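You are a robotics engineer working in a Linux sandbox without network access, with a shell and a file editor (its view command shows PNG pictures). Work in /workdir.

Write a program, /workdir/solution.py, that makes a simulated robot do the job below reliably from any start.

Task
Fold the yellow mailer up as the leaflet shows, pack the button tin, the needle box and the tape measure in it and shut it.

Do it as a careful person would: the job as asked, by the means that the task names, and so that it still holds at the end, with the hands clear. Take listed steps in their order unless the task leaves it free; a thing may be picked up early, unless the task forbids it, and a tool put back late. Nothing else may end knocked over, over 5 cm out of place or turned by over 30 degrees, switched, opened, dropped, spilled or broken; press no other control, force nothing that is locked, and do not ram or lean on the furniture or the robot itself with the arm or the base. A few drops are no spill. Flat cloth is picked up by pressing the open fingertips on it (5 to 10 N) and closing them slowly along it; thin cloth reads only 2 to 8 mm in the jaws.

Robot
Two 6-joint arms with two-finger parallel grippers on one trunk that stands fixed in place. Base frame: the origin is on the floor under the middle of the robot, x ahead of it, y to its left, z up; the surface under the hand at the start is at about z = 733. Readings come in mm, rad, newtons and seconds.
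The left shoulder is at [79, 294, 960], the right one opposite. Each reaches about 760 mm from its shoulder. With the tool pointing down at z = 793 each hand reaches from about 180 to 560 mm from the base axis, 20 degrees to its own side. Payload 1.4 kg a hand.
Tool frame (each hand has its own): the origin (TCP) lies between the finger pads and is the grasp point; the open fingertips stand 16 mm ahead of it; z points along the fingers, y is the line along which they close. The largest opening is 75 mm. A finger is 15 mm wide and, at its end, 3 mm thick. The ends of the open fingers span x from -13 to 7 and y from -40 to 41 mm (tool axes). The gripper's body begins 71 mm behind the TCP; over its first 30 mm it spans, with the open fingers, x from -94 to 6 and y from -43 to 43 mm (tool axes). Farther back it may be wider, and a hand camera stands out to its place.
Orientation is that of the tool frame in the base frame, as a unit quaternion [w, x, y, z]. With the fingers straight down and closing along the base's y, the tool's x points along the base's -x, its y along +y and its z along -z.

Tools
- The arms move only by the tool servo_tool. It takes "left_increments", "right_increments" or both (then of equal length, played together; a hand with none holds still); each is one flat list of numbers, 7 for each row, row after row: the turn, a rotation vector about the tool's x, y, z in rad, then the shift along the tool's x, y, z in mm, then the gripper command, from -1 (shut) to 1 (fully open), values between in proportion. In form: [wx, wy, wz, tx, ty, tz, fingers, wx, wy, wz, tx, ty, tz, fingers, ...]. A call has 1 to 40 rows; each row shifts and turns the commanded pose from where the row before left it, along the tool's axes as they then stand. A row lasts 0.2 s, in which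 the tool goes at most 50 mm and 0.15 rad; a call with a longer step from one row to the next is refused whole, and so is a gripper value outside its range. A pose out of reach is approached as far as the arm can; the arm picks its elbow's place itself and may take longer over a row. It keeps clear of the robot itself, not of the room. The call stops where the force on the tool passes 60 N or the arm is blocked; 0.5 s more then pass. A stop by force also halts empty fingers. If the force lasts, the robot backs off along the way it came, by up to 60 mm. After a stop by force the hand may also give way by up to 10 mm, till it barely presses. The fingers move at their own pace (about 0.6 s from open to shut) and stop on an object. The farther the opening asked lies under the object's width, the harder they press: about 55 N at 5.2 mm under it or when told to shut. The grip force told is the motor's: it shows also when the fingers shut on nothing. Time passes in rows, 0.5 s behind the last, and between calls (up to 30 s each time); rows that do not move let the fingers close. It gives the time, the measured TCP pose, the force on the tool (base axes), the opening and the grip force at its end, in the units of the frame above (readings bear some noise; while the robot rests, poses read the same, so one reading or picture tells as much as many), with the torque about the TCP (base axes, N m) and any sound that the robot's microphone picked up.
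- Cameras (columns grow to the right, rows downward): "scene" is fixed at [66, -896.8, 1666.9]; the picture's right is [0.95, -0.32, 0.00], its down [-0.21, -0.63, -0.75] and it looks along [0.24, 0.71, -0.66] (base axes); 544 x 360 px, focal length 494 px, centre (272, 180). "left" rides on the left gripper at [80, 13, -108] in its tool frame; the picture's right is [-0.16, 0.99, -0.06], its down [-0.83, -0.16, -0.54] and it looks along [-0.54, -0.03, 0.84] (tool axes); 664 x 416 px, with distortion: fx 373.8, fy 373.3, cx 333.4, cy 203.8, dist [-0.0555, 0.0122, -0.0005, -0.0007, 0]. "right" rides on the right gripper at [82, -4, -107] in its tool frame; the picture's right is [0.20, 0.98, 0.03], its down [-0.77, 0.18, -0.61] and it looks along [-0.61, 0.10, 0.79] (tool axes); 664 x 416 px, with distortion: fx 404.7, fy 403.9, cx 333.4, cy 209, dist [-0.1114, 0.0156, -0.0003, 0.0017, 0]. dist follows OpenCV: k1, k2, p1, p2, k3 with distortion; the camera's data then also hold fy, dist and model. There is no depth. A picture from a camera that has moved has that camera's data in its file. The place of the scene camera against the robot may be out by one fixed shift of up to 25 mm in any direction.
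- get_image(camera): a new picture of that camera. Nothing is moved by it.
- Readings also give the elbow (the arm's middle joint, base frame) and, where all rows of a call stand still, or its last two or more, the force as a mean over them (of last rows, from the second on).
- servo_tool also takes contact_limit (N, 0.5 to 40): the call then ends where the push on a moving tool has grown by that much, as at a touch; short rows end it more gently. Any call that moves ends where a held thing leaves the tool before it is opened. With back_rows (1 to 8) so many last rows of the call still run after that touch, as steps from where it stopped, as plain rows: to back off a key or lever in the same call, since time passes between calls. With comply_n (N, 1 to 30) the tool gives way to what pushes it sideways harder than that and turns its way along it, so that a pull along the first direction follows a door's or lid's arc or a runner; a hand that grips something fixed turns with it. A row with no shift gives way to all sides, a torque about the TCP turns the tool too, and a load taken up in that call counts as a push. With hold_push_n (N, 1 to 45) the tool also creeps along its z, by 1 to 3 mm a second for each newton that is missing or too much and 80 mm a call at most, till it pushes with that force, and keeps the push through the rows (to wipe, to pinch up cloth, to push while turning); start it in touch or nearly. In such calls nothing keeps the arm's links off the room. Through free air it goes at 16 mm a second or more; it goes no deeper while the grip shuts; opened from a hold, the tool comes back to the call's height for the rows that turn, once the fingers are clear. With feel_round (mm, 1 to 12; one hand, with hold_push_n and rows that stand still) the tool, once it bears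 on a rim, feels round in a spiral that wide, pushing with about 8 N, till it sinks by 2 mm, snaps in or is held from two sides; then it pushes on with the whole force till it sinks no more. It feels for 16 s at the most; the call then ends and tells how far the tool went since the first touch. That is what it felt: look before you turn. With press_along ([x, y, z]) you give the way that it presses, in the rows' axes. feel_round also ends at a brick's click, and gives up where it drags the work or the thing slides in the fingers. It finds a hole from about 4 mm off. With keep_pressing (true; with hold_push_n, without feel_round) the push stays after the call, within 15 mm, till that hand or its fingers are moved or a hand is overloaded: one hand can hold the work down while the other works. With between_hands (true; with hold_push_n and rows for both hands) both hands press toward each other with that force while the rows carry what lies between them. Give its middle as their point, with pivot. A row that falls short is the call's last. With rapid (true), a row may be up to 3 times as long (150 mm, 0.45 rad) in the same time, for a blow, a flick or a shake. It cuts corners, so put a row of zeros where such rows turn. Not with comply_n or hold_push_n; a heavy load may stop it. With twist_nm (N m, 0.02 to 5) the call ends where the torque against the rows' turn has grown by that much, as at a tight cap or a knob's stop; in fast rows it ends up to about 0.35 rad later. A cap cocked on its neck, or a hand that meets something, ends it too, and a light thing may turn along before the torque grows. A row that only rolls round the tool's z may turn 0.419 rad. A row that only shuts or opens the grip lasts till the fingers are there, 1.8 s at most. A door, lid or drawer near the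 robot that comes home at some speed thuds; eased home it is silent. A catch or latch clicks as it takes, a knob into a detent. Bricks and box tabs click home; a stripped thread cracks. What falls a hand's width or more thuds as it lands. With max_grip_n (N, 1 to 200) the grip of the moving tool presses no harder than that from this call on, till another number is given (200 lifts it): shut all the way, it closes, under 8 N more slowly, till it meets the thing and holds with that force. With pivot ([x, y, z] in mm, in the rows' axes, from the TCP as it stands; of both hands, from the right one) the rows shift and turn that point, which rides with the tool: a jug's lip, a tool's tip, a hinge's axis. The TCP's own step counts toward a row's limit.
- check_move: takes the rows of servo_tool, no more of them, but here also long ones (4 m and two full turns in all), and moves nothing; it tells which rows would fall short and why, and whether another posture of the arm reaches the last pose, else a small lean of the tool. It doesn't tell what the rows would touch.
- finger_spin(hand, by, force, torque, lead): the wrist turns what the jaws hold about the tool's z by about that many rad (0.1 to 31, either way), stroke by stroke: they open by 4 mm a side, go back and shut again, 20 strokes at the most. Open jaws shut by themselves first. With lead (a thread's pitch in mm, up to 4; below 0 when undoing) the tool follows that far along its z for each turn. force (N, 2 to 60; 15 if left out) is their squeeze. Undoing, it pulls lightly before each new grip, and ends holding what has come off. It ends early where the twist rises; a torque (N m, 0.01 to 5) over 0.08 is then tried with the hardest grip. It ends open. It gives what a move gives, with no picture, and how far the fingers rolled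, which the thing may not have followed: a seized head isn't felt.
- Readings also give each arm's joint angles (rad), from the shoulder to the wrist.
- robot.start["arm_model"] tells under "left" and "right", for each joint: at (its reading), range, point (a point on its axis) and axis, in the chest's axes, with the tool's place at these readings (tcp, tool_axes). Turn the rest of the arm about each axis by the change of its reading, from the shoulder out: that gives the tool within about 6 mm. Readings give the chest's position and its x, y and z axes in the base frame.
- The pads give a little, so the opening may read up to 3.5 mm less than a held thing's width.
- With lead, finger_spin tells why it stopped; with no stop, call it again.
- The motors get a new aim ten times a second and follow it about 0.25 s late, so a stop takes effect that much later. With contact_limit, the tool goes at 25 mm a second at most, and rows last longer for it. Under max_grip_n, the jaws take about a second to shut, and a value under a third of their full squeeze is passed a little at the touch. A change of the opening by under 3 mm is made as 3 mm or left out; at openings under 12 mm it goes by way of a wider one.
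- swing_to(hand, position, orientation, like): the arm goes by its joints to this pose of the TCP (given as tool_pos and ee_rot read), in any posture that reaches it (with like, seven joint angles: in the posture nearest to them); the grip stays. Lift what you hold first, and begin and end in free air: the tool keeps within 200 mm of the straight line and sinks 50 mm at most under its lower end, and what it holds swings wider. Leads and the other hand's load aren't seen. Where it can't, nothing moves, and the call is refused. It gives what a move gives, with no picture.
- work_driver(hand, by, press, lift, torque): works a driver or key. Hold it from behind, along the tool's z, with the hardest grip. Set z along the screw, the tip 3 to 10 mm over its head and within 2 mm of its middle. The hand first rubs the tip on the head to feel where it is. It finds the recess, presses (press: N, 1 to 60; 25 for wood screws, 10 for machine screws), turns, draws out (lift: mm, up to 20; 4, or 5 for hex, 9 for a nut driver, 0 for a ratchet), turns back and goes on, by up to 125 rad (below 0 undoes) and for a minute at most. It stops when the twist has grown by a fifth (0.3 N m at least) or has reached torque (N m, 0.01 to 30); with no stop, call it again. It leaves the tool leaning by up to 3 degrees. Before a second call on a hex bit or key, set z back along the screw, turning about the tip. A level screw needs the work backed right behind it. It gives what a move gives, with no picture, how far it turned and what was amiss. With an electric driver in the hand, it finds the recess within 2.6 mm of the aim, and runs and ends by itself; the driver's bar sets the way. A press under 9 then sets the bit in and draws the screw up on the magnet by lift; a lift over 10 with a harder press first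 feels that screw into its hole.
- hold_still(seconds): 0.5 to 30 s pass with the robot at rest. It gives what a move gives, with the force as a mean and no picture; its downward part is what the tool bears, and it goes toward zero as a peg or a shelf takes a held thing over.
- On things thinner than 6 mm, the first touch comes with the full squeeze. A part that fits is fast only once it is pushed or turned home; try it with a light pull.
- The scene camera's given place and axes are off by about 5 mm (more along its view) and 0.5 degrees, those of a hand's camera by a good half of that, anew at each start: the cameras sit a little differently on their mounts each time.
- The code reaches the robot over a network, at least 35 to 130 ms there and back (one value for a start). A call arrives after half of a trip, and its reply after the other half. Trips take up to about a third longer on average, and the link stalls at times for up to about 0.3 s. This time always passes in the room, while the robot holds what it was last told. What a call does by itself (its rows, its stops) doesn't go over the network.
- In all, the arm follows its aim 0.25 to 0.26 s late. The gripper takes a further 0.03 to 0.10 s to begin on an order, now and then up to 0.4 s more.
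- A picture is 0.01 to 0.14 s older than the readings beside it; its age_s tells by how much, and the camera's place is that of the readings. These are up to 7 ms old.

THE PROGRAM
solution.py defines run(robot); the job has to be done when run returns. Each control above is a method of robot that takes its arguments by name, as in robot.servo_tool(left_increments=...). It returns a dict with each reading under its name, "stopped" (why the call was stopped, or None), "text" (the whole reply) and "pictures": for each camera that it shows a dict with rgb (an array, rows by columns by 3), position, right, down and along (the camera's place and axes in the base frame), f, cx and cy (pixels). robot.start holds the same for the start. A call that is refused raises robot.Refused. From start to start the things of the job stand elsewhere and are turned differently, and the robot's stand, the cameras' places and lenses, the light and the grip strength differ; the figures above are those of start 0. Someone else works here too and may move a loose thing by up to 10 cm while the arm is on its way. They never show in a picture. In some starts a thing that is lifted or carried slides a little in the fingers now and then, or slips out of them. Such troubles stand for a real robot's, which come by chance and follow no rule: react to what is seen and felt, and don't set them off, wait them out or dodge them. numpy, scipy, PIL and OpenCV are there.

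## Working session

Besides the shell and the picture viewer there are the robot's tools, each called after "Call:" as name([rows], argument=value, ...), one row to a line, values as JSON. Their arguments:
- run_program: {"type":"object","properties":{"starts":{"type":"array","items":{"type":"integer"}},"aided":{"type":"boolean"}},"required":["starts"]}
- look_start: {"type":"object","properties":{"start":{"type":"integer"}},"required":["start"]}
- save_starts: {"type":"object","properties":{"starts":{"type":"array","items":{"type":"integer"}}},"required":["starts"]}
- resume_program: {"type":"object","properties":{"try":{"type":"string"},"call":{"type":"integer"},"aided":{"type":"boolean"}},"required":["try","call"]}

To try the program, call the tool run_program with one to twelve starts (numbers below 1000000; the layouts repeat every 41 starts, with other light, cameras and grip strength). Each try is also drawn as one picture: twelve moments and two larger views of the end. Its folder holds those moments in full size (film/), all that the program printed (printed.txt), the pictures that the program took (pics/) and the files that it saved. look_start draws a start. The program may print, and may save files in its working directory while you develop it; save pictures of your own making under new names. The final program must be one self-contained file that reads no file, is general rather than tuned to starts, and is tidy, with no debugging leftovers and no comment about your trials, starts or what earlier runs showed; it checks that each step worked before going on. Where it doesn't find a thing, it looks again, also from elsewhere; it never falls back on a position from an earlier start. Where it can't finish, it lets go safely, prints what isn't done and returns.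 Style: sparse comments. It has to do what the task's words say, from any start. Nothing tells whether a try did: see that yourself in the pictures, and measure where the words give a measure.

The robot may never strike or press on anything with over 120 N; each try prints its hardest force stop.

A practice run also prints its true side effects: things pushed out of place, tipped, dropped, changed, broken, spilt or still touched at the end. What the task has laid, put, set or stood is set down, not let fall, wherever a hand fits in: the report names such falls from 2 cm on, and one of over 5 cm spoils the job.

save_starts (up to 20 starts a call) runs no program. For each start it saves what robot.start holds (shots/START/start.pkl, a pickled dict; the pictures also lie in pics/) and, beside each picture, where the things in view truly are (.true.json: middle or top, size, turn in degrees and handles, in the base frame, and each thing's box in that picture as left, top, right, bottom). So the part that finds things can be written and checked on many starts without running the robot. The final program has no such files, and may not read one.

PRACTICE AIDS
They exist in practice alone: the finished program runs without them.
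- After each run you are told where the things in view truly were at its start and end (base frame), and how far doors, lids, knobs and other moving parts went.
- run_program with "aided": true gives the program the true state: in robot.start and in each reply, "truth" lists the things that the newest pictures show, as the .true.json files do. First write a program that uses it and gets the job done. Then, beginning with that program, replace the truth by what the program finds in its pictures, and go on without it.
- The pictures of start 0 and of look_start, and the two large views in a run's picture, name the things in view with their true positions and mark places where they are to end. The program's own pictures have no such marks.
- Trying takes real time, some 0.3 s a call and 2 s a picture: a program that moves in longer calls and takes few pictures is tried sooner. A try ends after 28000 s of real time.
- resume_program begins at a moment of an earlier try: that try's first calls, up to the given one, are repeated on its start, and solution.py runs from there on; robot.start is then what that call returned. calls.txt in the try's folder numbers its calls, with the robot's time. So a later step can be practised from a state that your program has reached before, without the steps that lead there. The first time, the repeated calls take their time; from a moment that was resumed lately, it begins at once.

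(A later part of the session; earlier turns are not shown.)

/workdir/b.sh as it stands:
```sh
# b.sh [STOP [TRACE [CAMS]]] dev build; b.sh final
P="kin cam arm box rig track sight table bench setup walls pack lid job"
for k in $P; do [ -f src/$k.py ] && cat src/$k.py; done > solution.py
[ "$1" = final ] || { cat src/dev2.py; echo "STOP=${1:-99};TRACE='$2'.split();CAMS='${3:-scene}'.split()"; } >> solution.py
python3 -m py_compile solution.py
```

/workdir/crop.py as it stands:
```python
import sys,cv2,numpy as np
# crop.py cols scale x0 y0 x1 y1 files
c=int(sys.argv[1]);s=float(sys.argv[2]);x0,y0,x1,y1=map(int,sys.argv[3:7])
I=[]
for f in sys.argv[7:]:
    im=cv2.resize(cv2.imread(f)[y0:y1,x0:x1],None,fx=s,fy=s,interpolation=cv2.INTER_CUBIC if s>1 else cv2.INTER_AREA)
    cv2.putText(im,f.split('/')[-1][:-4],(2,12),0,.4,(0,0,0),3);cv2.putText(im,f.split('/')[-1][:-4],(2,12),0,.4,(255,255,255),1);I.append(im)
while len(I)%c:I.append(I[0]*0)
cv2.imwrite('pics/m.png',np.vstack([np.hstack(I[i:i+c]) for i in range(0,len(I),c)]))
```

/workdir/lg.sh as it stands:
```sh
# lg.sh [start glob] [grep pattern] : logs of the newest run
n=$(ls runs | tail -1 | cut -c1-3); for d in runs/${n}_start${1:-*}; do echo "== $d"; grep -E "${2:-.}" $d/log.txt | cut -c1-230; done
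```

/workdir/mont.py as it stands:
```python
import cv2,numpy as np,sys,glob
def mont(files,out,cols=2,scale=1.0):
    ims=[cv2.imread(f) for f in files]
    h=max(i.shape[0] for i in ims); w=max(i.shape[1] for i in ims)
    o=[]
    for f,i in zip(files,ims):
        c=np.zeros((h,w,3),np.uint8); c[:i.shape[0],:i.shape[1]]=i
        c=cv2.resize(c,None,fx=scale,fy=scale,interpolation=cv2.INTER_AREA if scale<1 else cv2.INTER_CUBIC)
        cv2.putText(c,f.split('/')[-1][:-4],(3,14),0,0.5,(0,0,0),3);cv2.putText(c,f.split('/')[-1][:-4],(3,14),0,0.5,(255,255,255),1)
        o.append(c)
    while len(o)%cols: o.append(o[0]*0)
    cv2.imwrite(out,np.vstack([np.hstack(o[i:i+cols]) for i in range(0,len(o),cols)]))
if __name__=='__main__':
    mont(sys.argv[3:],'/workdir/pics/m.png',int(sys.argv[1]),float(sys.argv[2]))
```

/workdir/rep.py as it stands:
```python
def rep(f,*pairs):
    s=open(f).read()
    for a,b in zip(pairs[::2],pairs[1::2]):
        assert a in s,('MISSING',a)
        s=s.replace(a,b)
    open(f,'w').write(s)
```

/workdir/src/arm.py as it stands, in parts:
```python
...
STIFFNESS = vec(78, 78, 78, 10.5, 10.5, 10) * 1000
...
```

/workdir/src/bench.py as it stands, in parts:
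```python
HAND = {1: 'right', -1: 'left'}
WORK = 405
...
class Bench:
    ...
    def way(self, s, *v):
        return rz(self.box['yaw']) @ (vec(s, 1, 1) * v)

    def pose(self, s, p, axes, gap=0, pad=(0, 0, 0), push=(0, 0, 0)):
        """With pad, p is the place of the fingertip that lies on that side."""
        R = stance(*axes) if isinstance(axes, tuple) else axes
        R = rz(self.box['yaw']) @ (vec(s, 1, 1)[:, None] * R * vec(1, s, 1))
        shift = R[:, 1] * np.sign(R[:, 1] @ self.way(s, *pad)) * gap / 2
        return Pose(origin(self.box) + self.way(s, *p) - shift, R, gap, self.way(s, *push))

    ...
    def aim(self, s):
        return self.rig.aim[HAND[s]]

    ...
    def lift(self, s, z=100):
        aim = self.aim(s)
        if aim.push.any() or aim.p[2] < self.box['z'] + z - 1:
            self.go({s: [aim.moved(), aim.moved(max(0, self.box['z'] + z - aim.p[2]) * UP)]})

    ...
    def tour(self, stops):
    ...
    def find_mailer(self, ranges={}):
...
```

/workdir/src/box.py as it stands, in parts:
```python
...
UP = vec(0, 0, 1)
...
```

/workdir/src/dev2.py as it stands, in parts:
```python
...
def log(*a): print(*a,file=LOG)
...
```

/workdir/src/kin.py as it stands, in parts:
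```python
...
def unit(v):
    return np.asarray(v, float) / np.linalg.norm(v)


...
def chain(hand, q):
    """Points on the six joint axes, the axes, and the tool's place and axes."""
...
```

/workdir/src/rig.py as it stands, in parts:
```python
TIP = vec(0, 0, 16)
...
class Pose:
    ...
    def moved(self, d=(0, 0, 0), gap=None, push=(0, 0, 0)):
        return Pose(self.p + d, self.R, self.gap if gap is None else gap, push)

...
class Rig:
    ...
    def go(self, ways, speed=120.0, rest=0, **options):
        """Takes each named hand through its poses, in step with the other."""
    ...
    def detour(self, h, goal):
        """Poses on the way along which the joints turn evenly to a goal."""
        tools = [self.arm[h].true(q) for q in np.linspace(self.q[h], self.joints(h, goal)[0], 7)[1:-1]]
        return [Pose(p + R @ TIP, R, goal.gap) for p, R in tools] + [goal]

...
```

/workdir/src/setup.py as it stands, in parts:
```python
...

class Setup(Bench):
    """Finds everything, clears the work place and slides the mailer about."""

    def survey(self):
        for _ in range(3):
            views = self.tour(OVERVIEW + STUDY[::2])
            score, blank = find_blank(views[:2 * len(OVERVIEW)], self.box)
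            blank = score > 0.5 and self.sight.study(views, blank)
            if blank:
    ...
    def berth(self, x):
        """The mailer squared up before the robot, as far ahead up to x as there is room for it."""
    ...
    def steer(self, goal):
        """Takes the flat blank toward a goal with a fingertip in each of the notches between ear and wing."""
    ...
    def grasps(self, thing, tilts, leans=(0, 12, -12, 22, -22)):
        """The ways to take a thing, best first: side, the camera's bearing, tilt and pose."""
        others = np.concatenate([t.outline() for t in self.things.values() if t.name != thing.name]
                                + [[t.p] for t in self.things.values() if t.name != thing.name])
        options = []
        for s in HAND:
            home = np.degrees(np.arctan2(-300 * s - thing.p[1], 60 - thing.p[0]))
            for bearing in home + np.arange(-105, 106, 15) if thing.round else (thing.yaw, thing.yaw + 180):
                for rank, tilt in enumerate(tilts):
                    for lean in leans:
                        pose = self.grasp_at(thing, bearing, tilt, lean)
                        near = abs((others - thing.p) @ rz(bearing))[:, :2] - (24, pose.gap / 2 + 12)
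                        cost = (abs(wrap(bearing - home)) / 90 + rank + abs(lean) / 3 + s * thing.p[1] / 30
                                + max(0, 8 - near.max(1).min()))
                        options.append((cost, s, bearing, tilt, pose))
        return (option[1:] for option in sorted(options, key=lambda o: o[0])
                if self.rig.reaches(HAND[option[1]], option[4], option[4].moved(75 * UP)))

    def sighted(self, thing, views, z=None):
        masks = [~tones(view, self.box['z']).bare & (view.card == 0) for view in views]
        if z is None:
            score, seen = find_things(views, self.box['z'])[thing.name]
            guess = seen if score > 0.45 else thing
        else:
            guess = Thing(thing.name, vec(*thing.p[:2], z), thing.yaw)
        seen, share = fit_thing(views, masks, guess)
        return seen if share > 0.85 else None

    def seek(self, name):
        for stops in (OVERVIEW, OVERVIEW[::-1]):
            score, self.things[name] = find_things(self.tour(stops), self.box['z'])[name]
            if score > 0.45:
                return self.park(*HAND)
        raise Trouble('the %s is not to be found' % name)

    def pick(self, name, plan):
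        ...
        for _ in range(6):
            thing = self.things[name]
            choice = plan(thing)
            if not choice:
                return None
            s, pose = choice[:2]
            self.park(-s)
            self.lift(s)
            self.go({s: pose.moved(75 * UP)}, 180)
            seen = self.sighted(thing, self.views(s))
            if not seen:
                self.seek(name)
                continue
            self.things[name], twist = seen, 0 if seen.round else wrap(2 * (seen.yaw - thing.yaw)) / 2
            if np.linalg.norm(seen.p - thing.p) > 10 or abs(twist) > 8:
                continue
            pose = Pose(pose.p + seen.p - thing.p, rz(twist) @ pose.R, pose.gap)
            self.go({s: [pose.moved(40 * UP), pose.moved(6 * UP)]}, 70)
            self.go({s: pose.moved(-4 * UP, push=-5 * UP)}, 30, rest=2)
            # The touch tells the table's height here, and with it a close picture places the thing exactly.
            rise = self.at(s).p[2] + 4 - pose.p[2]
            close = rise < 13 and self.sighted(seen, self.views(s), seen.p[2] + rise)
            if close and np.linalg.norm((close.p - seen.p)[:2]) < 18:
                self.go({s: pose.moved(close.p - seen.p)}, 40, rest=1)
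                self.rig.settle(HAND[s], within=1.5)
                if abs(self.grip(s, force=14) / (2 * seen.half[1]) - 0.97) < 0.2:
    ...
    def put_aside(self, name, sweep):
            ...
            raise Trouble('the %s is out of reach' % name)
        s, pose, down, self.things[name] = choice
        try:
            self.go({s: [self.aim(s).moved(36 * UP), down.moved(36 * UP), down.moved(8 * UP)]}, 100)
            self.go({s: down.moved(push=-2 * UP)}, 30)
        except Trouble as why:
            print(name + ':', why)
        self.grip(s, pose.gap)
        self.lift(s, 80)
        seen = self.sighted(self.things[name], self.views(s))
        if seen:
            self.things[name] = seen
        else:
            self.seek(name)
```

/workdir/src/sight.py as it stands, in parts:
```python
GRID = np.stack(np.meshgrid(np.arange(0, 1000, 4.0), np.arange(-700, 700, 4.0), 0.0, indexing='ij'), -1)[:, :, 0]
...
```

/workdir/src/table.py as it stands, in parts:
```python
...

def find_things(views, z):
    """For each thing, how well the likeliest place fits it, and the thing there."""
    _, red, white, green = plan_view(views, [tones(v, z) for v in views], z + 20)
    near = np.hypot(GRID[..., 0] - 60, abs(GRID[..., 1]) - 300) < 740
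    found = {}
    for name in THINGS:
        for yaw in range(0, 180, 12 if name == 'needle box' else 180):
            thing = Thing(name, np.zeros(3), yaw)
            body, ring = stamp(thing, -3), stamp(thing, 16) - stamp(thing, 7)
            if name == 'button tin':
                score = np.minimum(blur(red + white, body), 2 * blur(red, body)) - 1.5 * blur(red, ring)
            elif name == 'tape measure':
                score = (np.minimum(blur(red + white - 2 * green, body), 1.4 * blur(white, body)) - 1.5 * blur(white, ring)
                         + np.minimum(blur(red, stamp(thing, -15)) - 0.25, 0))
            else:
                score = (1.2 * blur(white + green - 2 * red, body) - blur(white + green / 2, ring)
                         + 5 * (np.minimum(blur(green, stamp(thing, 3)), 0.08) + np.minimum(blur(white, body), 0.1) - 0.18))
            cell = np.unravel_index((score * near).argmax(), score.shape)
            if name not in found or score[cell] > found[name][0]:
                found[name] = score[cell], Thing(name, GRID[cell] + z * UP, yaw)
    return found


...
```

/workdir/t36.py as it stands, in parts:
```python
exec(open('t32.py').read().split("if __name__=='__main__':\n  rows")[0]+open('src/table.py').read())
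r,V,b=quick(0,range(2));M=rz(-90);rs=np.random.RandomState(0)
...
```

Call:
run_program(starts=[7,39,34], aided=true)

```text
start 7: the program ran to its end; ended at 358 s after 241 calls; force stops 0; side effects: none; picture: runs/068_start7/film.png
truly, at the start (base frame, mm): yellow mailer middle [553.0, -67.0, 728.0], turned 76.0 degrees; button tin middle [671.0, -401.0, 738.0], turned -22.0 degrees; yellow mailer inside top [549.0, -66.0, 729.0], turned 76.0 degrees; needle box middle [584.0, 292.0, 736.0], turned -95.0 degrees; tape measure middle [413.0, 263.0, 736.0], turned -35.0 degrees; yellow mailer right lid wing middle [411.0, 79.0, 728.0], turned to 0.0 degrees (shut 90.0, open 0.0); yellow mailer tuck flap middle [308.0, -5.0, 728.0], turned to -0.0 degrees (shut 90.0, open 0.0); yellow mailer lid middle [386.0, -25.0, 728.0], turned to -0.0 degrees (shut 90.0, open 0.0); yellow mailer right back ear middle [500.0, 71.0, 728.0], turned to 0.0 degrees (shut 90.0, open 0.0); yellow mailer back wall middle [469.0, -46.0, 728.0], turned to -0.0 degrees (shut 90.0, open 0.0); yellow mailer left lid wing middle [359.0, -128.0, 728.0], turned to 0.0 degrees (shut 90.0, open 0.0); yellow mailer right wall top middle [591.0, 85.0, 728.0], turned to 0.0 degrees (shut 90.0, open 0.0); yellow mailer right outer wall middle [584.0, 55.0, 728.0], turned to -0.0 degrees (shut 90.0, open 0.0); yellow mailer right inner wall middle [599.0, 115.0, 728.0], turned to 0.0 degrees (shut 90.0, open 0.0); yellow mailer left inner wall middle [507.0, -248.0, 728.0], turned to 0.0 degrees (shut 90.0, open 0.0); yellow mailer left back ear middle [441.0, -163.0, 728.0], turned to 0.0 degrees (shut 90.0, open 0.0)
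truly, at the end (base frame, mm): yellow mailer middle [548.0, -35.0, 728.0], turned 69.0 degrees; button tin middle [671.0, -401.0, 738.0], turned -22.0 degrees; yellow mailer inside top [545.0, -33.0, 729.0], turned 69.0 degrees; needle box middle [423.0, 380.0, 736.0], turned 8.0 degrees; yellow mailer right back ear middle [513.0, 109.0, 728.0], turned to 0.0 degrees (shut 90.0, open 0.0); yellow mailer right lid wing middle [426.0, 128.0, 728.0], turned to 0.5 degrees (shut 90.0, open 0.0); yellow mailer left lid wing middle [348.0, -72.0, 728.0], turned to 0.3 degrees (shut 90.0, open 0.0); yellow mailer left back ear middle [425.0, -117.0, 728.0], turned to 0.2 degrees (shut 90.0, open 0.0); yellow mailer right outer wall middle [594.0, 83.0, 728.0], turned to -0.0 degrees (shut 90.0, open 0.0); yellow mailer right wall top middle [605.0, 112.0, 728.0], turned to 0.0 degrees (shut 90.0, open 0.0); yellow mailer right inner wall middle [616.0, 140.0, 728.0], turned to 0.0 degrees (shut 90.0, open 0.0); yellow mailer back wall middle [468.0, -3.0, 728.0], turned to -0.0 degrees (shut 90.0, open 0.0); yellow mailer lid middle [389.0, 27.0, 728.0], turned to 0.0 degrees (shut 90.0, open 0.0); yellow mailer left wall top middle [492.0, -181.0, 728.0], turned to 0.0 degrees (shut 90.0, open 0.0); yellow mailer left outer wall middle [503.0, -152.0, 728.0], turned to -0.0 degrees (shut 90.0, open 0.0); yellow mailer left inner wall middle [481.0, -209.0, 728.0], turned to 0.0 degrees (shut 90.0, open 0.0)
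truly, parts that move: yellow mailer right lid wing turns from 90 (shut) to 0 (open) degrees: 0 at the start, 0 to 0.5 on the way, 0.5 at the end; yellow mailer tuck flap turns from 90 (shut) to 0 (open) degrees: -0 at the start, -0 to -0 on the way, -0 at the end; yellow mailer lid turns from 90 (shut) to 0 (open) degrees: -0 at the start, -0 to -0 on the way, 0 at the end; yellow mailer right back ear turns from 90 (shut) to 0 (open) degrees: 0 at the start, 0 to 0 on the way, 0 at the end; yellow mailer back wall turns from 90 (shut) to 0 (open) degrees: -0 at the start, -0 to -0 on the way, -0 at the end; yellow mailer left lid wing turns from 90 (shut) to 0 (open) degrees: 0 at the start, 0 to 0.3 on the way, 0.3 at the end; yellow mailer right wall top turns from 90 (shut) to 0 (open) degrees: 0 at the start, 0 to 0 on the way, 0 at the end; yellow mailer right outer wall turns from 90 (shut) to 0 (open) degrees: -0 at the start, -0 to -0 on the way, -0 at the end

start 39: the program ran to its end; ended at 129 s after 103 calls; force stops 0; side effects: mk leaflet is still touched; picture: runs/068_start39/film.png
truly, at the start (base frame, mm): yellow mailer middle [322.0, -16.0, 722.0], turned -4.0 degrees; button tin middle [330.0, -239.0, 733.0], turned -27.0 degrees; yellow mailer inside top [322.0, -12.0, 724.0], turned -4.0 degrees; needle box middle [427.0, 341.0, 730.0], turned 53.0 degrees; tape measure middle [234.0, 400.0, 730.0], turned -136.0 degrees; yellow mailer front wall middle [315.0, -102.0, 722.0], turned to 0.0 degrees (shut 90.0, open 0.0); yellow mailer tuck flap middle [340.0, 236.0, 722.0], turned to -0.0 degrees (shut 90.0, open 0.0); yellow mailer lid middle [334.0, 155.0, 722.0], turned to -0.0 degrees (shut 90.0, open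 0.0); yellow mailer right front ear middle [436.0, -110.0, 722.0], turned to -0.0 degrees (shut 90.0, open 0.0); yellow mailer left lid wing middle [228.0, 164.0, 722.0], turned to 0.0 degrees (shut 90.0, open 0.0); yellow mailer right lid wing middle [441.0, 149.0, 722.0], turned to 0.0 degrees (shut 90.0, open 0.0); yellow mailer right outer wall middle [447.0, -25.0, 722.0], turned to -0.0 degrees (shut 90.0, open 0.0); yellow mailer back wall middle [328.0, 71.0, 722.0], turned to -0.0 degrees (shut 90.0, open 0.0); yellow mailer left front ear middle [195.0, -92.0, 722.0], turned to -0.0 degrees (shut 90.0, open 0.0); yellow mailer left outer wall middle [196.0, -7.0, 722.0], turned to -0.0 degrees (shut 90.0, open 0.0); yellow mailer right wall top middle [478.0, -27.0, 722.0], turned to 0.0 degrees (shut 90.0, open 0.0)
truly, at the end (base frame, mm): yellow mailer middle [322.0, -16.0, 722.0], turned -4.0 degrees; button tin middle [405.0, -379.0, 733.0], turned -54.0 degrees; yellow mailer inside top [322.0, -12.0, 724.0], turned -4.0 degrees; needle box middle [389.0, 390.0, 730.0], turned 15.0 degrees; tape measure middle [234.0, 400.0, 730.0], turned -136.0 degrees; leaflet middle [725.0, 100.0, 853.0], turned -76.0 degrees; yellow mailer front wall middle [315.0, -102.0, 722.0], turned to 0.0 degrees (shut 90.0, open 0.0); yellow mailer right front ear middle [436.0, -110.0, 722.0], turned to -0.0 degrees (shut 90.0, open 0.0); yellow mailer right lid wing middle [441.0, 149.0, 722.0], turned to 0.0 degrees (shut 90.0, open 0.0); yellow mailer right back ear middle [449.0, 60.0, 722.0], turned to 0.0 degrees (shut 90.0, open 0.0); yellow mailer right outer wall middle [447.0, -25.0, 722.0], turned to -0.0 degrees (shut 90.0, open 0.0); yellow mailer left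 front ear middle [195.0, -92.0, 722.0], turned to -0.0 degrees (shut 90.0, open 0.0); yellow mailer right wall top middle [478.0, -27.0, 722.0], turned to 0.0 degrees (shut 90.0, open 0.0); yellow mailer right inner wall middle [508.0, -30.0, 722.0], turned to 0.0 degrees (shut 90.0, open 0.0); yellow mailer left outer wall middle [196.0, -7.0, 722.0], turned to -0.0 degrees (shut 90.0, open 0.0); yellow mailer back wall middle [328.0, 71.0, 722.0], turned to -0.0 degrees (shut 90.0, open 0.0)
truly, parts that move: yellow mailer front wall turns from 90 (shut) to 0 (open) degrees: 0 at the start, 0 to 0 on the way, 0 at the end; yellow mailer tuck flap turns from 90 (shut) to 0 (open) degrees: -0 at the start, -0 to -0 on the way, -0 at the end; yellow mailer lid turns from 90 (shut) to 0 (open) degrees: -0 at the start, -0 to -0 on the way, -0 at the end; yellow mailer right front ear turns from 90 (shut) to 0 (open) degrees: -0 at the start, -0 to -0 on the way, -0 at the end; yellow mailer left lid wing turns from 90 (shut) to 0 (open) degrees: 0 at the start, 0 to 0 on the way, 0 at the end; yellow mailer right lid wing turns from 90 (shut) to 0 (open) degrees: 0 at the start, 0 to 0 on the way, 0 at the end; yellow mailer right outer wall turns from 90 (shut) to 0 (open) degrees: -0 at the start, -0 to -0 on the way, -0 at the end; yellow mailer back wall turns from 90 (shut) to 0 (open) degrees: -0 at the start, -0 to -0 on the way, -0 at the end

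start 34: the program ran to its end; ended at 344 s after 228 calls; force stops 0; side effects: none; picture: runs/068_start34/film.png
truly, at the start (base frame, mm): yellow mailer middle [385.0, 0.0, 736.0], turned -97.0 degrees; button tin middle [548.0, 224.0, 746.0], turned 153.0 degrees; yellow mailer inside top [389.0, 0.0, 738.0], turned -97.0 degrees; needle box middle [536.0, 289.0, 745.0], turned -170.0 degrees; tape measure middle [483.0, -292.0, 744.0], turned 131.0 degrees; yellow mailer right front ear middle [286.0, -110.0, 736.0], turned to -0.0 degrees (shut 90.0, open 0.0); yellow mailer right outer wall middle [370.0, -125.0, 736.0], turned to -0.0 degrees (shut 90.0, open 0.0); yellow mailer right wall top middle [367.0, -155.0, 736.0], turned to 0.0 degrees (shut 90.0, open 0.0); yellow mailer front wall middle [299.0, 10.0, 736.0], turned to 0.0 degrees (shut 90.0, open 0.0); yellow mailer right inner wall middle [363.0, -185.0, 736.0], turned to 0.0 degrees (shut 90.0, open 0.0); yellow mailer right back ear middle [455.0, -129.0, 736.0], turned to 0.0 degrees (shut 90.0, open 0.0); yellow mailer back wall middle [471.0, -9.0, 736.0], turned to -0.0 degrees (shut 90.0, open 0.0); yellow mailer left front ear middle [314.0, 130.0, 736.0], turned to -0.0 degrees (shut 90.0, open 0.0); yellow mailer right lid wing middle [544.0, -126.0, 736.0], turned to 0.0 degrees (shut 90.0, open 0.0); yellow mailer left outer wall middle [399.0, 126.0, 736.0], turned to -0.0 degrees (shut 90.0, open 0.0); yellow mailer lid middle [555.0, -19.0, 736.0], turned to -0.0 degrees (shut 90.0, open 0.0)
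truly, at the end (base frame, mm): yellow mailer middle [385.0, 0.0, 736.0], turned -97.0 degrees; button tin middle [406.0, 482.0, 746.0], turned -170.0 degrees; yellow mailer inside top [389.0, 0.0, 738.0], turned -97.0 degrees; needle box middle [406.0, 384.0, 745.0], turned -167.0 degrees; tape measure middle [404.0, -387.0, 744.0], turned 115.0 degrees; yellow mailer right back ear middle [455.0, -129.0, 736.0], turned to 0.0 degrees (shut 90.0, open 0.0); yellow mailer left back ear middle [483.0, 111.0, 736.0], turned to 0.0 degrees (shut 90.0, open 0.0); yellow mailer right lid wing middle [544.0, -126.0, 736.0], turned to 0.0 degrees (shut 90.0, open 0.0); yellow mailer left lid wing middle [569.0, 87.0, 736.0], turned to 0.0 degrees (shut 90.0, open 0.0); yellow mailer left wall top middle [403.0, 156.0, 736.0], turned to 0.0 degrees (shut 90.0, open 0.0); yellow mailer left outer wall middle [399.0, 126.0, 736.0], turned to -0.0 degrees (shut 90.0, open 0.0); yellow mailer right wall top middle [367.0, -155.0, 736.0], turned to 0.0 degrees (shut 90.0, open 0.0); yellow mailer left inner wall middle [406.0, 186.0, 736.0], turned to 0.0 degrees (shut 90.0, open 0.0); yellow mailer right outer wall middle [370.0, -125.0, 736.0], turned to -0.0 degrees (shut 90.0, open 0.0); yellow mailer right inner wall middle [363.0, -185.0, 736.0], turned to 0.0 degrees (shut 90.0, open 0.0); yellow mailer back wall middle [471.0, -9.0, 736.0], turned to -0.0 degrees (shut 90.0, open 0.0)
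truly, parts that move: yellow mailer right front ear turns from 90 (shut) to 0 (open) degrees: -0 at the start, -0 to -0 on the way, -0 at the end; yellow mailer right outer wall turns from 90 (shut) to 0 (open) degrees: -0 at the start, -0 to -0 on the way, -0 at the end; yellow mailer right wall top turns from 90 (shut) to 0 (open) degrees: 0 at the start, 0 to 0 on the way, 0 at the end; yellow mailer front wall turns from 90 (shut) to 0 (open) degrees: 0 at the start, 0 to 0 on the way, 0 at the end; yellow mailer right inner wall turns from 90 (shut) to 0 (open) degrees: 0 at the start, 0 to 0 on the way, 0 at the end; yellow mailer right back ear turns from 90 (shut) to 0 (open) degrees: 0 at the start, 0 to 0 on the way, 0 at the end; yellow mailer back wall turns from 90 (shut) to 0 (open) degrees: -0 at the start, -0 to -0 on the way, -0 at the end; yellow mailer left front ear turns from 90 (shut) to 0 (open) degrees: -0 at the start, -0 to -0 on the way, -0 at the end
```

```bash
cd /workdir && sh lg.sh | sed 's/ [lr] e([-0-9,]*) P(0,0,0) g7.//g'
```

```text
== runs/068_start34
  49   63s survey: box(374,2,-96) err(0,0,0)
CK 0 survey call 49
  53   needle box (524,288,732) seen (523,289,732,11) true(525,291,745,-170,0)
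  57   needle box (523,289,732) seen (523,289,732,11) true(525,291,745,-170,0)
  69   needle box (400,385,732) seen (384,380,732,12) true(395,386,745,-167,0)
  74   tape measure (468,-284,732) seen (473,-289,732,4) true(472,-290,744,131,0)
  78   tape measure (473,-289,732) seen (471,-288,732,5) true(472,-290,744,131,0)
  87   tape measure (400,-385,732) seen (395,-384,732,-4) true(393,-385,744,115,0)
  92   button tin (532,224,732) seen (537,225,732,-6) true(537,226,746,153,0)
  96   button tin (537,225,732) seen (536,225,732,6) true(537,226,746,153,0)
 106   button tin (400,485,732) seen (395,481,732,4) true(395,484,746,-170,0)
 111  146s find_mailer 757 0.99: box(374,2,-96) err(0,0,0)
 121  163s find_mailer 758 0.99: box(374,2,-96) err(0,0,0)
 131  180s find_mailer 760 0.99: box(374,2,-96) err(0,0,0)
 141  197s find_mailer 758 0.99: box(374,2,-96) err(0,0,0)
 151  214s find_mailer 760 0.99: box(374,2,-96) err(0,0,0)
 161  231s find_mailer 759 0.99: box(374,2,-96) err(0,0,0)
 171  248s find_mailer 764 0.99: box(374,2,-96) err(0,1,0)
 181  265s find_mailer 758 0.99: box(374,2,-96) err(0,0,0)
 191  282s find_mailer 757 0.99: box(373,2,-96) err(-1,0,0)
 201  299s find_mailer 761 0.99: box(374,2,-96) err(0,1,0)
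 211  316s find_mailer 760 0.99: box(374,2,-96) err(0,1,0)
 221  333s find_mailer 761 0.99: box(374,3,-96) err(0,1,0)
Traceback (most recent call last):
  File "solution.py", line 1438, in run
    name=step.__name__;j.perform(step,*args) if hasattr(j,'perform') else step(*args)
                                                                          ~~~~^^^^^^^
  File "solution.py", line 1075, in square_up
    raise Trouble('the mailer will not slide into place')
<run_path>.Trouble: the mailer will not slide into place
 228  343s end: box(405,0,-90) err(31,-2,6) l e(-5,1,2) P(0,0,0) g0
real 291s
== runs/068_start39
  49   62s survey: box(319,-19,-6) err(0,0,0)
CK 0 survey call 49
  53   needle box (416,312,718) seen (431,334,718,53) true(424,338,730,53,0)
  58   needle box (431,334,718) seen (432,332,718,51) true(424,338,730,53,0)
  62   needle box (432,332,718) seen (432,332,718,51) true(424,338,730,53,0)
  74   needle box (400,385,718) seen (632,150,718,94) true(386,387,730,15,0)
  79   button tin (320,-240,718) seen (323,-242,718,7) true(327,-242,733,-27,0)
  83   button tin (323,-242,718) seen (322,-242,718,7) true(327,-242,733,-27,0)
  95   button tin (400,-385,718) seen (395,-383,718,1) true(402,-382,733,-54,0)
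 100   needle box (632,150,718) seen (755,-255,718,138) true(386,387,730,15,0)
r(j,'perform') else step(*args)
                                                                          ~~~~^^^^^^^
  File "solution.py", line 1068, in square_up
    self.clear(np.concatenate([swept(a, b) for a, b in zip([self.box] + stops, stops)]))
    ~~~~~~~~~~^^^^^^^^^^^^^^^^^^^^^^^^^^^^^^^^^^^^^^^^^^^^^^^^^^^^^^^^^^^^^^^^^^^^^^^^^^
  File "solution.py", line 1098, in clear
    self.put_aside(max(names, key=lambda name: abs(self.things[name].p[1])), sweep)
    ~~~~~~~~~~~~~~^^^^^^^^^^^^^^^^^^^^^^^^^^^^^^^^^^^^^^^^^^^^^^^^^^^^^^^^^^^^^^^^^
  File "solution.py", line 1191, in put_aside
    raise Trouble('the %s is out of reach' % name)
<run_path>.Trouble: the needle box is out of reach
 103  127s end: box(319,-19,-6) err(0,0,0) l e(-3,-1,8) P(0,0,0) g61
real 122s
== runs/068_start7
  49   64s survey: box(544,-63,76) err(0,0,0)
CK 0 survey call 49
  53   needle box (560,292,720) seen (572,301,720,87) true(575,296,736,-95,0)
  58   needle box (572,301,720) seen (574,299,720,84) true(575,296,736,-95,0)
  62   needle box (574,299,720) seen (572,300,724,83) true(575,296,736,-95,0)
  71   needle box (400,385,720) seen (410,380,720,8) true(414,384,736,8,0)
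  76   tape measure (396,260,720) seen (399,264,720,-4) true(404,267,736,-35,0)
  80   tape measure (399,264,720) seen (392,264,724,10) true(404,267,736,-35,0)
  91   tape measure (400,485,720) seen (408,483,720,14) true(416,486,736,-1,0)
  96  130s find_mailer 741 0.98: box(544,-64,76) err(0,-1,0)
 106  150s find_mailer FAILED: box(405,0,-5) err(-134,31,-74)
 134  182s find_mailer 769 0.99: box(539,-31,69) err(0,0,0)
 144  199s find_mailer 771 0.98: box(539,-31,69) err(0,0,0)
 154  215s find_mailer 765 0.98: box(539,-31,69) err(0,0,0)
 164  232s find_mailer 770 0.98: box(539,-31,69) err(0,0,0)
 174  248s find_mailer 770 0.98: box(539,-31,69) err(0,0,0)
 184  265s find_mailer 765 0.98: box(539,-31,69) err(0,0,0)
 194  281s find_mailer 768 0.98: box(539,-31,69) err(0,0,0)
 204  297s find_mailer 765 0.98: box(539,-31,69) err(0,0,0)
 214  314s find_mailer 769 0.98: box(539,-32,69) err(0,0,0)
 224  330s find_mailer 768 0.98: box(539,-31,69) err(0,0,0)
 234  347s find_mailer 764 0.98: box(539,-31,69) err(0,0,0)
Traceback (most recent call last):
  File "solution.py", line 1438, in run
    name=step.__name__;j.perform(step,*args) if hasattr(j,'perform') else step(*args)
                                                                          ~~~~^^^^^^^
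  File "solution.py", line 1075, in square_up
    raise Trouble('the mailer will not slide into place')
<run_path>.Trouble: the mailer will not slide into place
 241  357s end: box(525,-22,69) err(-14,9,0) r e(-1,2,5) P(0,0,0) g0 l e(1,-6,2) P(0,0,0) g0
real 310s
```

```bash
cd /workdir && sed -n 108,122p runs/068_start34/calls.txt | cut -c1-200; ls runs/068_start34/film; python3 mont.py 3 .8 runs/068_start34/film/*0[5-9]*.png runs/068_start39/pics/062* runs/068_start39/pics/074* $(ls runs/068_start34/pics/*.png | tail -3)
```

```text
108 145.4 s servo_tool
109 146.4 s hold_still
110 146.5 s get_image
111 146.6 s get_image
112 150.7 s servo_tool
113 151.8 s servo_tool
114 155.2 s servo_tool
115 157.0 s servo_tool
116 158.2 s servo_tool
117 159.3 s servo_tool
118 162.1 s servo_tool
119 163.2 s hold_still
120 163.2 s get_image
121 163.3 s get_image
122 167.6 s servo_tool
00_0s.png
01_23s.png
02_47s.png
03_75s.png
04_94s.png
05_113s.png
06_145s.png
07_179s.png
08_213s.png
09_254s.png
10_320s.png
11_344s.png[ WARN:0@0.055] global loadsave.cpp:275 findDecoder imread_('runs/068_start39/pics/074*'): can't open/read file: check file path/integrity
Traceback (most recent call last):
  File "/workdir/mont.py", line 14, in <module>
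    mont(sys.argv[3:],'/workdir/pics/m.png',int(sys.argv[1]),float(sys.argv[2]))
    ~~~~^^^^^^^^^^^^^^^^^^^^^^^^^^^^^^^^^^^^^^^^^^^^^^^^^^^^^^^^^^^^^^^^^^^^^^^^
  File "/workdir/mont.py", line 4, in mont
    h=max(i.shape[0] for i in ims); w=max(i.shape[1] for i in ims)
  File "/workdir/mont.py", line 4, in <genexpr>
    h=max(i.shape[0] for i in ims); w=max(i.shape[1] for i in ims)
          ^^^^^^^
AttributeError: 'NoneType' object has no attribute 'shape'
```

View /workdir/pics/m.png

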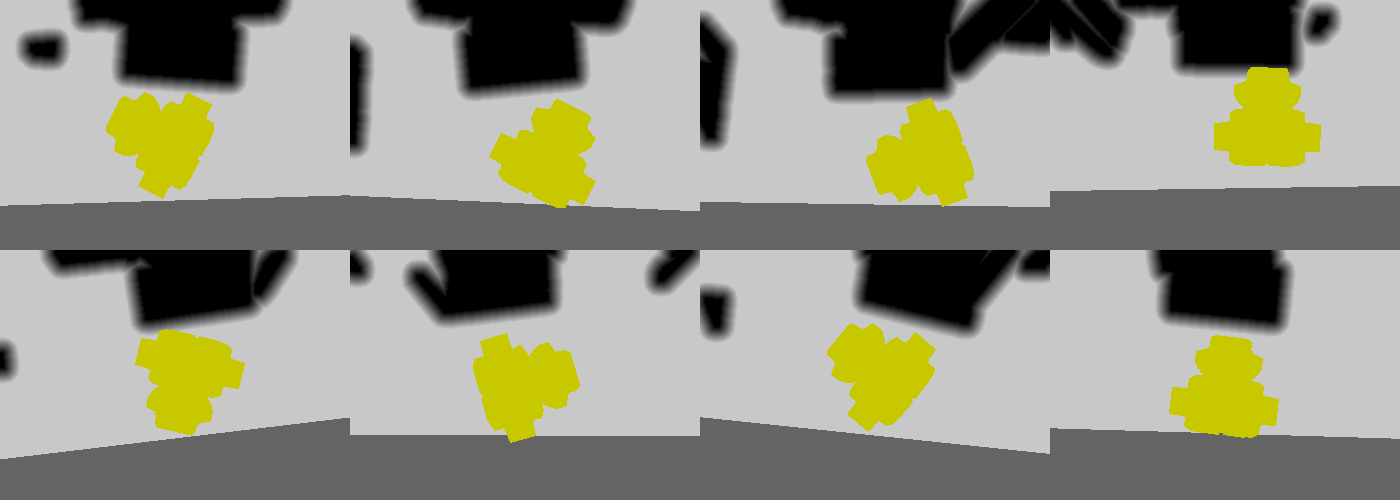

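```bash
cd /workdir && ls runs/068_start39/pics/*.png | tail -9; python3 mont.py 3 .7 runs/068_start34/film/1[01]*.png $(ls runs/068_start39/pics/*.png | tail -8 | head -2) $(ls runs/068_start34/pics/*.png | tail -3 | head -2)
```

```text
runs/068_start39/pics/072_left.png
runs/068_start39/pics/087_left.png
runs/068_start39/pics/093_right.png
runs/068_start39/pics/098_right.png
runs/068_start39/pics/112_right.png
runs/068_start39/pics/118_left.png
runs/068_start39/pics/119_left.png
runs/068_start39/pics/120_right.png
runs/068_start39/pics/121_scene.png
```

View /workdir/pics/m.png

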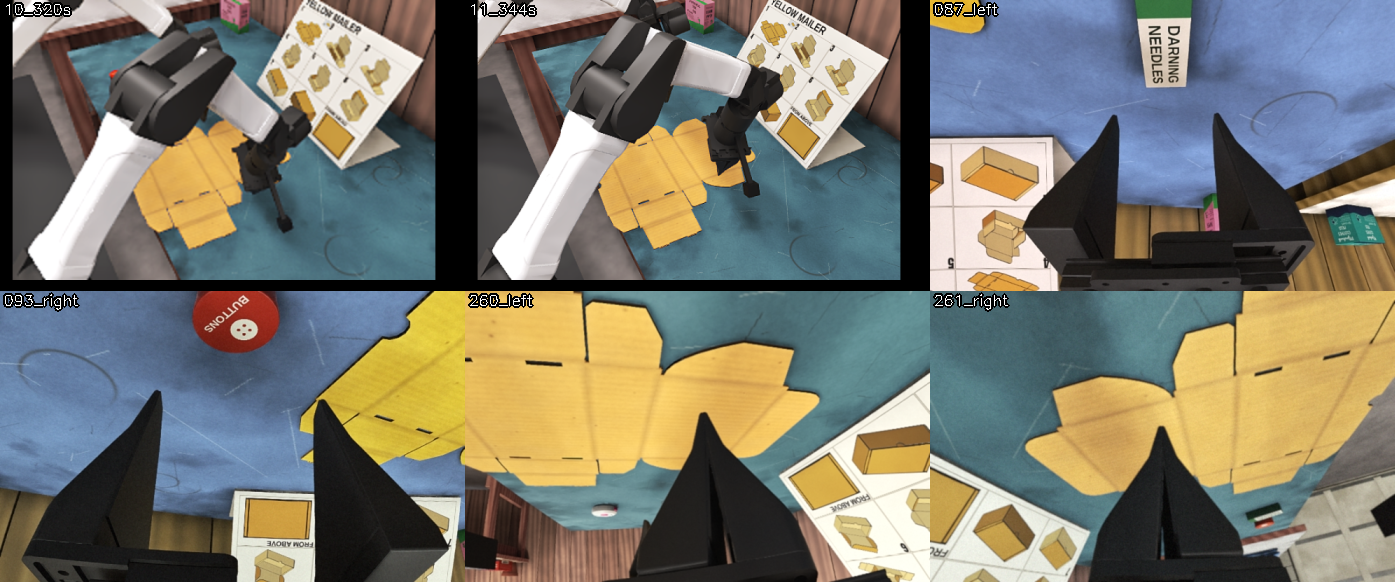

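```bash
cd /workdir && python3 - <<'E'
from rep import rep
rep('src/table.py','''def find_things(views, z):
    """For each thing, how well the likeliest place fits it, and the thing there."""''','''def find_things(views, z, where=True):
    """For each thing, how well the likeliest of the given cells fits it, and the thing there."""''',
"near = np.hypot(GRID[..., 0] - 60, abs(GRID[..., 1]) - 300) < 740","near = where & (np.hypot(GRID[..., 0] - 60, abs(GRID[..., 1]) - 300) < 740)",
"(score * near).argmax()","np.where(near, score, -9).argmax()")
rep('src/setup.py',"score, seen = find_things(views, self.box['z'])[thing.name]","""near = (np.linalg.norm((GRID - thing.p)[..., :2], axis=2) < 130) & (self.table.distance > 10)
            score, seen = find_things(views, self.box['z'], near)[thing.name]""",
"find_things(self.tour(stops), self.box['z'])[name]","find_things(self.tour(stops), self.box['z'], self.table.distance > 10)[name]",
"option[4].moved(75 * UP))","hover(option[4]))",
"self.go({s: pose.moved(75 * UP)}, 180)","self.go({s: self.rig.detour(HAND[s], hover(pose))}, 180)",
"[pose.moved(40 * UP), pose.moved(6 * UP)]}, 70","[pose.moved(36 * UP), pose.moved(6 * UP)]}, 70",
"""        self.lift(s, 80)
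""","""        self.go({s: [self.aim(s).moved(36 * UP), hover(self.aim(s))]})
""",
"class Setup(","""def hover(pose):
    \"\"\"Where a hand's camera sees well what it would take at this pose.\"\"\"
    return pose.moved(70 * UP + 65 * unit(pose.R[:, 0] * (1, 1, 0)))


class Setup(""")
E
cat > src/job.py <<'E'


class Job(Walls):
    def test(self):
        self.find_mailer();self.steer(self.berth(WORK));self.find_mailer()
    def steps(self):
        return [(self.survey,), (self.test,)]
E
sh b.sh 1 push "left right"
```

```text
(no output)
```

Call:
resume_program(try="068_start34", call=49, aided=true)

```text
start 34: the program ran to its end; ended at 86 s after 23 calls; force stops 0; side effects: none; picture: runs/069_start34/film.png
truly, at the start (base frame, mm): yellow mailer middle [385.0, 0.0, 736.0], turned -97.0 degrees; button tin middle [548.0, 224.0, 746.0], turned 153.0 degrees; yellow mailer inside top [389.0, 0.0, 738.0], turned -97.0 degrees; needle box middle [536.0, 289.0, 745.0], turned -170.0 degrees; tape measure middle [483.0, -292.0, 744.0], turned 131.0 degrees; yellow mailer right front ear middle [286.0, -110.0, 736.0], turned to -0.0 degrees (shut 90.0, open 0.0); yellow mailer right outer wall middle [370.0, -125.0, 736.0], turned to -0.0 degrees (shut 90.0, open 0.0); yellow mailer right wall top middle [367.0, -155.0, 736.0], turned to 0.0 degrees (shut 90.0, open 0.0); yellow mailer front wall middle [299.0, 10.0, 736.0], turned to 0.0 degrees (shut 90.0, open 0.0); yellow mailer right inner wall middle [363.0, -185.0, 736.0], turned to 0.0 degrees (shut 90.0, open 0.0); yellow mailer right back ear middle [455.0, -129.0, 736.0], turned to 0.0 degrees (shut 90.0, open 0.0); yellow mailer back wall middle [471.0, -9.0,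 736.0], turned to -0.0 degrees (shut 90.0, open 0.0); yellow mailer left front ear middle [314.0, 130.0, 736.0], turned to -0.0 degrees (shut 90.0, open 0.0); yellow mailer right lid wing middle [544.0, -126.0, 736.0], turned to 0.0 degrees (shut 90.0, open 0.0); yellow mailer left outer wall middle [399.0, 126.0, 736.0], turned to -0.0 degrees (shut 90.0, open 0.0); yellow mailer lid middle [555.0, -19.0, 736.0], turned to -0.0 degrees (shut 90.0, open 0.0)
truly, at the end (base frame, mm): yellow mailer middle [385.0, 0.0, 736.0], turned -97.0 degrees; button tin middle [548.0, 224.0, 746.0], turned 153.0 degrees; yellow mailer inside top [389.0, 0.0, 738.0], turned -97.0 degrees; needle box middle [536.0, 289.0, 745.0], turned -170.0 degrees; tape measure middle [483.0, -292.0, 744.0], turned 131.0 degrees; yellow mailer right inner wall middle [363.0, -185.0, 736.0], turned to 0.0 degrees (shut 90.0, open 0.0); yellow mailer right wall top middle [367.0, -155.0, 736.0], turned to 0.0 degrees (shut 90.0, open 0.0); yellow mailer left wall top middle [403.0, 156.0, 736.0], turned to 0.0 degrees (shut 90.0, open 0.0); yellow mailer left inner wall middle [406.0, 186.0, 736.0], turned to 0.0 degrees (shut 90.0, open 0.0); yellow mailer right outer wall middle [370.0, -125.0, 736.0], turned to -0.0 degrees (shut 90.0, open 0.0); yellow mailer left outer wall middle [399.0, 126.0, 736.0], turned to -0.0 degrees (shut 90.0, open 0.0); yellow mailer left front ear middle [314.0, 130.0, 736.0], turned to -0.0 degrees (shut 90.0, open 0.0); yellow mailer right front ear middle [286.0, -110.0, 736.0], turned to -0.0 degrees (shut 90.0, open 0.0); yellow mailer right back ear middle [455.0, -129.0, 736.0], turned to 0.0 degrees (shut 90.0, open 0.0); yellow mailer left back ear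 middle [483.0, 111.0, 736.0], turned to 0.0 degrees (shut 90.0, open 0.0); yellow mailer front wall middle [299.0, 10.0, 736.0], turned to 0.0 degrees (shut 90.0, open 0.0)
truly, parts that move: yellow mailer right front ear turns from 90 (shut) to 0 (open) degrees: -0 at the start, -0 to -0 on the way, -0 at the end; yellow mailer right outer wall turns from 90 (shut) to 0 (open) degrees: -0 at the start, -0 to -0 on the way, -0 at the end; yellow mailer right wall top turns from 90 (shut) to 0 (open) degrees: 0 at the start, 0 to 0 on the way, 0 at the end; yellow mailer front wall turns from 90 (shut) to 0 (open) degrees: 0 at the start, 0 to 0 on the way, 0 at the end; yellow mailer right inner wall turns from 90 (shut) to 0 (open) degrees: 0 at the start, 0 to 0 on the way, 0 at the end; yellow mailer right back ear turns from 90 (shut) to 0 (open) degrees: 0 at the start, 0 to 0 on the way, 0 at the end; yellow mailer back wall turns from 90 (shut) to 0 (open) degrees: -0 at the start, -0 to -0 on the way, -0 at the end; yellow mailer left front ear turns from 90 (shut) to 0 (open) degrees: -0 at the start, -0 to -0 on the way, -0 at the end
```

```bash
cd /workdir && sh lg.sh; d=$(ls -d runs/* | tail -1); python3 crop.py 4 1.3 180 50 480 280 $(ls $d/pics/*.png | tail -8 | head -4)
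```

```text
== runs/069_start34
resumed /workdir/ck2/34_347.4_109.9_866.6_346.1_-109.5_866.1_63.6.pkl [ 347.3  109.8  866.7  346.3 -109.6  866.3   63.6]
  53   66s find_mailer 764 1.00: box(374,2,-96) err(0,0,0)
  56   70s   push+1: box(374,2,-96) err(0,0,0)
  59   72s   push+3: box(374,2,-96) err(0,0,0) r e(2,-3,2) P(0,0,-5) g0 l e(-1,-4,2) P(0,0,-5) g0
  62   75s   push+4: box(374,2,-96) err(0,0,0) r e(48,-33,1) P(0,1,-4) g0 l e(-17,-9,2) P(-1,1,-4) g0
  65   77s   push+5: box(374,2,-96) err(0,0,0)
  71   83s find_mailer 758 0.99: box(374,2,-96) err(0,0,0)
  72   85s test: box(374,2,-96) err(0,0,0)
CK 1 test call 72
real 19s
```

View /workdir/pics/m.png

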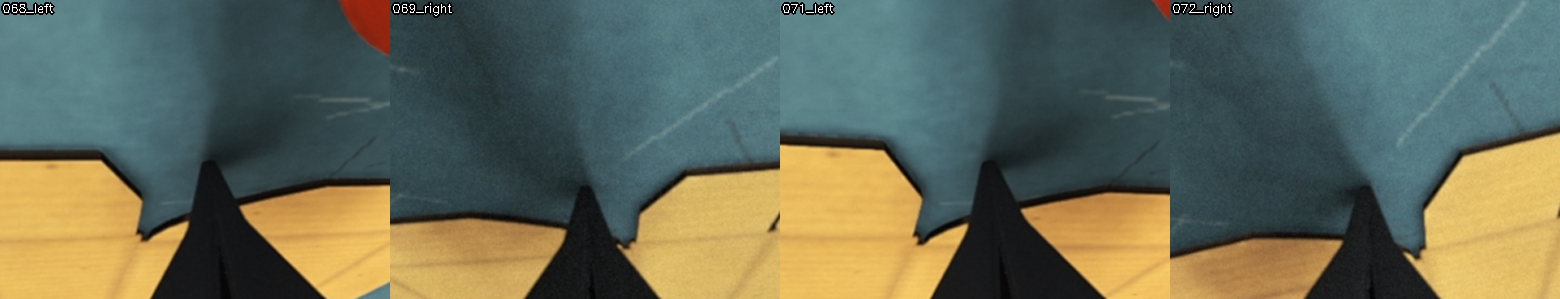

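```bash
cd /workdir && cat > src/job.py <<'E'


class Job(Walls):
    def test(self):
        for tilt,Ft in((33,1.2),(33,4.5),(5,1.2)):
            q=lambda x,z,F=(0,0,0):self.pose(-1,(x,20,z),(-15,165,tilt),0,push=F)
            self.go({-1:[q(300,60),q(300,10)]});self.go({-1:q(300,tilt/10,(0,0,-4))},30)
            P,A,p,R=chain('left',self.rig.q['left']);J=np.cross(A,p+R@TIP-P);log(np.linalg.inv((J.T/STIFFNESS)@J)@self.way(-1,-10,0,0))
            self.go({-1:q(285,tilt/10,(-Ft,0,-4))},40,rest=1)
            self.go({-1:q(255,tilt/10,(-Ft,0,-4))},40,rest=1)
            self.go({-1:q(300,tilt/10,(Ft,0,-4))},40,rest=1)
            self.lift(-1,60)
    def steps(self):
        return [(self.survey,), (self.test,)]
E
sh b.sh 1 test "left"
```

```text
(no output)
```

Call:
resume_program(try="068_start34", call=49, aided=true)

```text
start 34: the program ran to its end; ended at 96 s after 34 calls; force stops 0; side effects: none; picture: runs/070_start34/film.png
truly, at the start (base frame, mm): yellow mailer middle [385.0, 0.0, 736.0], turned -97.0 degrees; button tin middle [548.0, 224.0, 746.0], turned 153.0 degrees; yellow mailer inside top [389.0, 0.0, 738.0], turned -97.0 degrees; needle box middle [536.0, 289.0, 745.0], turned -170.0 degrees; tape measure middle [483.0, -292.0, 744.0], turned 131.0 degrees; yellow mailer right front ear middle [286.0, -110.0, 736.0], turned to -0.0 degrees (shut 90.0, open 0.0); yellow mailer right outer wall middle [370.0, -125.0, 736.0], turned to -0.0 degrees (shut 90.0, open 0.0); yellow mailer right wall top middle [367.0, -155.0, 736.0], turned to 0.0 degrees (shut 90.0, open 0.0); yellow mailer front wall middle [299.0, 10.0, 736.0], turned to 0.0 degrees (shut 90.0, open 0.0); yellow mailer right inner wall middle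 [363.0, -185.0, 736.0], turned to 0.0 degrees (shut 90.0, open 0.0); yellow mailer right back ear middle [455.0, -129.0, 736.0], turned to 0.0 degrees (shut 90.0, open 0.0); yellow mailer back wall middle [471.0, -9.0, 736.0], turned to -0.0 degrees (shut 90.0, open 0.0); yellow mailer left front ear middle [314.0, 130.0, 736.0], turned to -0.0 degrees (shut 90.0, open 0.0); yellow mailer right lid wing middle [544.0, -126.0, 736.0], turned to 0.0 degrees (shut 90.0, open 0.0); yellow mailer left outer wall middle [399.0, 126.0, 736.0], turned to -0.0 degrees (shut 90.0, open 0.0); yellow mailer lid middle [555.0, -19.0, 736.0], turned to -0.0 degrees (shut 90.0, open 0.0)
truly, at the end (base frame, mm): yellow mailer middle [385.0, 0.0, 736.0], turned -97.0 degrees; button tin middle [548.0, 224.0, 746.0], turned 153.0 degrees; yellow mailer inside top [389.0, 0.0, 738.0], turned -97.0 degrees; needle box middle [536.0, 289.0, 745.0], turned -170.0 degrees; tape measure middle [483.0, -292.0, 744.0], turned 131.0 degrees; yellow mailer right outer wall middle [370.0, -125.0, 736.0], turned to -0.0 degrees (shut 90.0, open 0.0); yellow mailer left inner wall middle [406.0, 186.0, 736.0], turned to 0.0 degrees (shut 90.0, open 0.0); yellow mailer right wall top middle [367.0, -155.0, 736.0], turned to 0.0 degrees (shut 90.0, open 0.0); yellow mailer right front ear middle [286.0, -110.0, 736.0], turned to -0.0 degrees (shut 90.0, open 0.0); yellow mailer right inner wall middle [363.0, -185.0, 736.0], turned to 0.0 degrees (shut 90.0, open 0.0); yellow mailer left wall top middle [403.0, 156.0, 736.0], turned to 0.0 degrees (shut 90.0, open 0.0); yellow mailer right back ear middle [455.0, -129.0, 736.0], turned to 0.0 degrees (shut 90.0, open 0.0); yellow mailer front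 wall middle [299.0, 10.0, 736.0], turned to 0.0 degrees (shut 90.0, open 0.0); yellow mailer left outer wall middle [399.0, 126.0, 736.0], turned to -0.0 degrees (shut 90.0, open 0.0); yellow mailer back wall middle [471.0, -9.0, 736.0], turned to -0.0 degrees (shut 90.0, open 0.0); yellow mailer left front ear middle [314.0, 130.0, 736.0], turned to -0.0 degrees (shut 90.0, open 0.0)
truly, parts that move: yellow mailer right front ear turns from 90 (shut) to 0 (open) degrees: -0 at the start, -0 to -0 on the way, -0 at the end; yellow mailer right outer wall turns from 90 (shut) to 0 (open) degrees: -0 at the start, -0 to -0 on the way, -0 at the end; yellow mailer right wall top turns from 90 (shut) to 0 (open) degrees: 0 at the start, 0 to 0 on the way, 0 at the end; yellow mailer front wall turns from 90 (shut) to 0 (open) degrees: 0 at the start, 0 to 0 on the way, 0 at the end; yellow mailer right inner wall turns from 90 (shut) to 0 (open) degrees: 0 at the start, 0 to 0 on the way, 0 at the end; yellow mailer right back ear turns from 90 (shut) to 0 (open) degrees: 0 at the start, 0 to 0 on the way, 0 at the end; yellow mailer back wall turns from 90 (shut) to 0 (open) degrees: -0 at the start, -0 to -0 on the way, -0 at the end; yellow mailer left front ear turns from 90 (shut) to 0 (open) degrees: -0 at the start, -0 to -0 on the way, -0 at the end
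```

```bash
cd /workdir && sh lg.sh | sed 's/box.*err(0,0,0)//'
```

```text
== runs/070_start34
resumed /workdir/ck2/34_347.4_109.9_866.6_346.1_-109.5_866.1_63.6.pkl [ 347.3  109.8  866.7  346.3 -109.6  866.3   63.6]
  51   68s   test+3: 
  53   69s   test+3:  l e(2,-5,0) P(0,0,-4) g0
[ 0.4 -2.2 -1. ]
  55   71s   test+5:  l e(-13,-4,0) P(1,0,-4) g0
  57   72s   test+6:  l e(-31,-2,0) P(1,0,-4) g0
  59   74s   test+7:  l e(9,-3,0) P(-1,0,-4) g0
  62   77s   test+3: 
  64   78s   test+3:  l e(0,-4,0) P(0,0,-4) g0
[ 0.4 -2.2 -1. ]
  66   80s   test+5:  l e(12,-7,1) P(4,0,-4) g0
  68   81s   test+6:  l e(-3,-6,1) P(4,0,-4) g0
  70   83s   test+7:  l e(4,-5,0) P(-4,0,-4) g0
  73   87s   test+3: 
  75   88s   test+3:  l e(0,-6,0) P(0,0,-4) g0
[-0.4 -2.   0.6]
  77   89s   test+5:  l e(-9,-5,0) P(1,0,-4) g0
  79   91s   test+6:  l e(-20,-4,-1) P(1,0,-4) g0
  81   93s   test+7:  l e(14,-4,0) P(-1,0,-4) g0
  83   96s test:  l e(2,3,1) P(0,0,0) g0
CK 1 test call 83
real 30s
```

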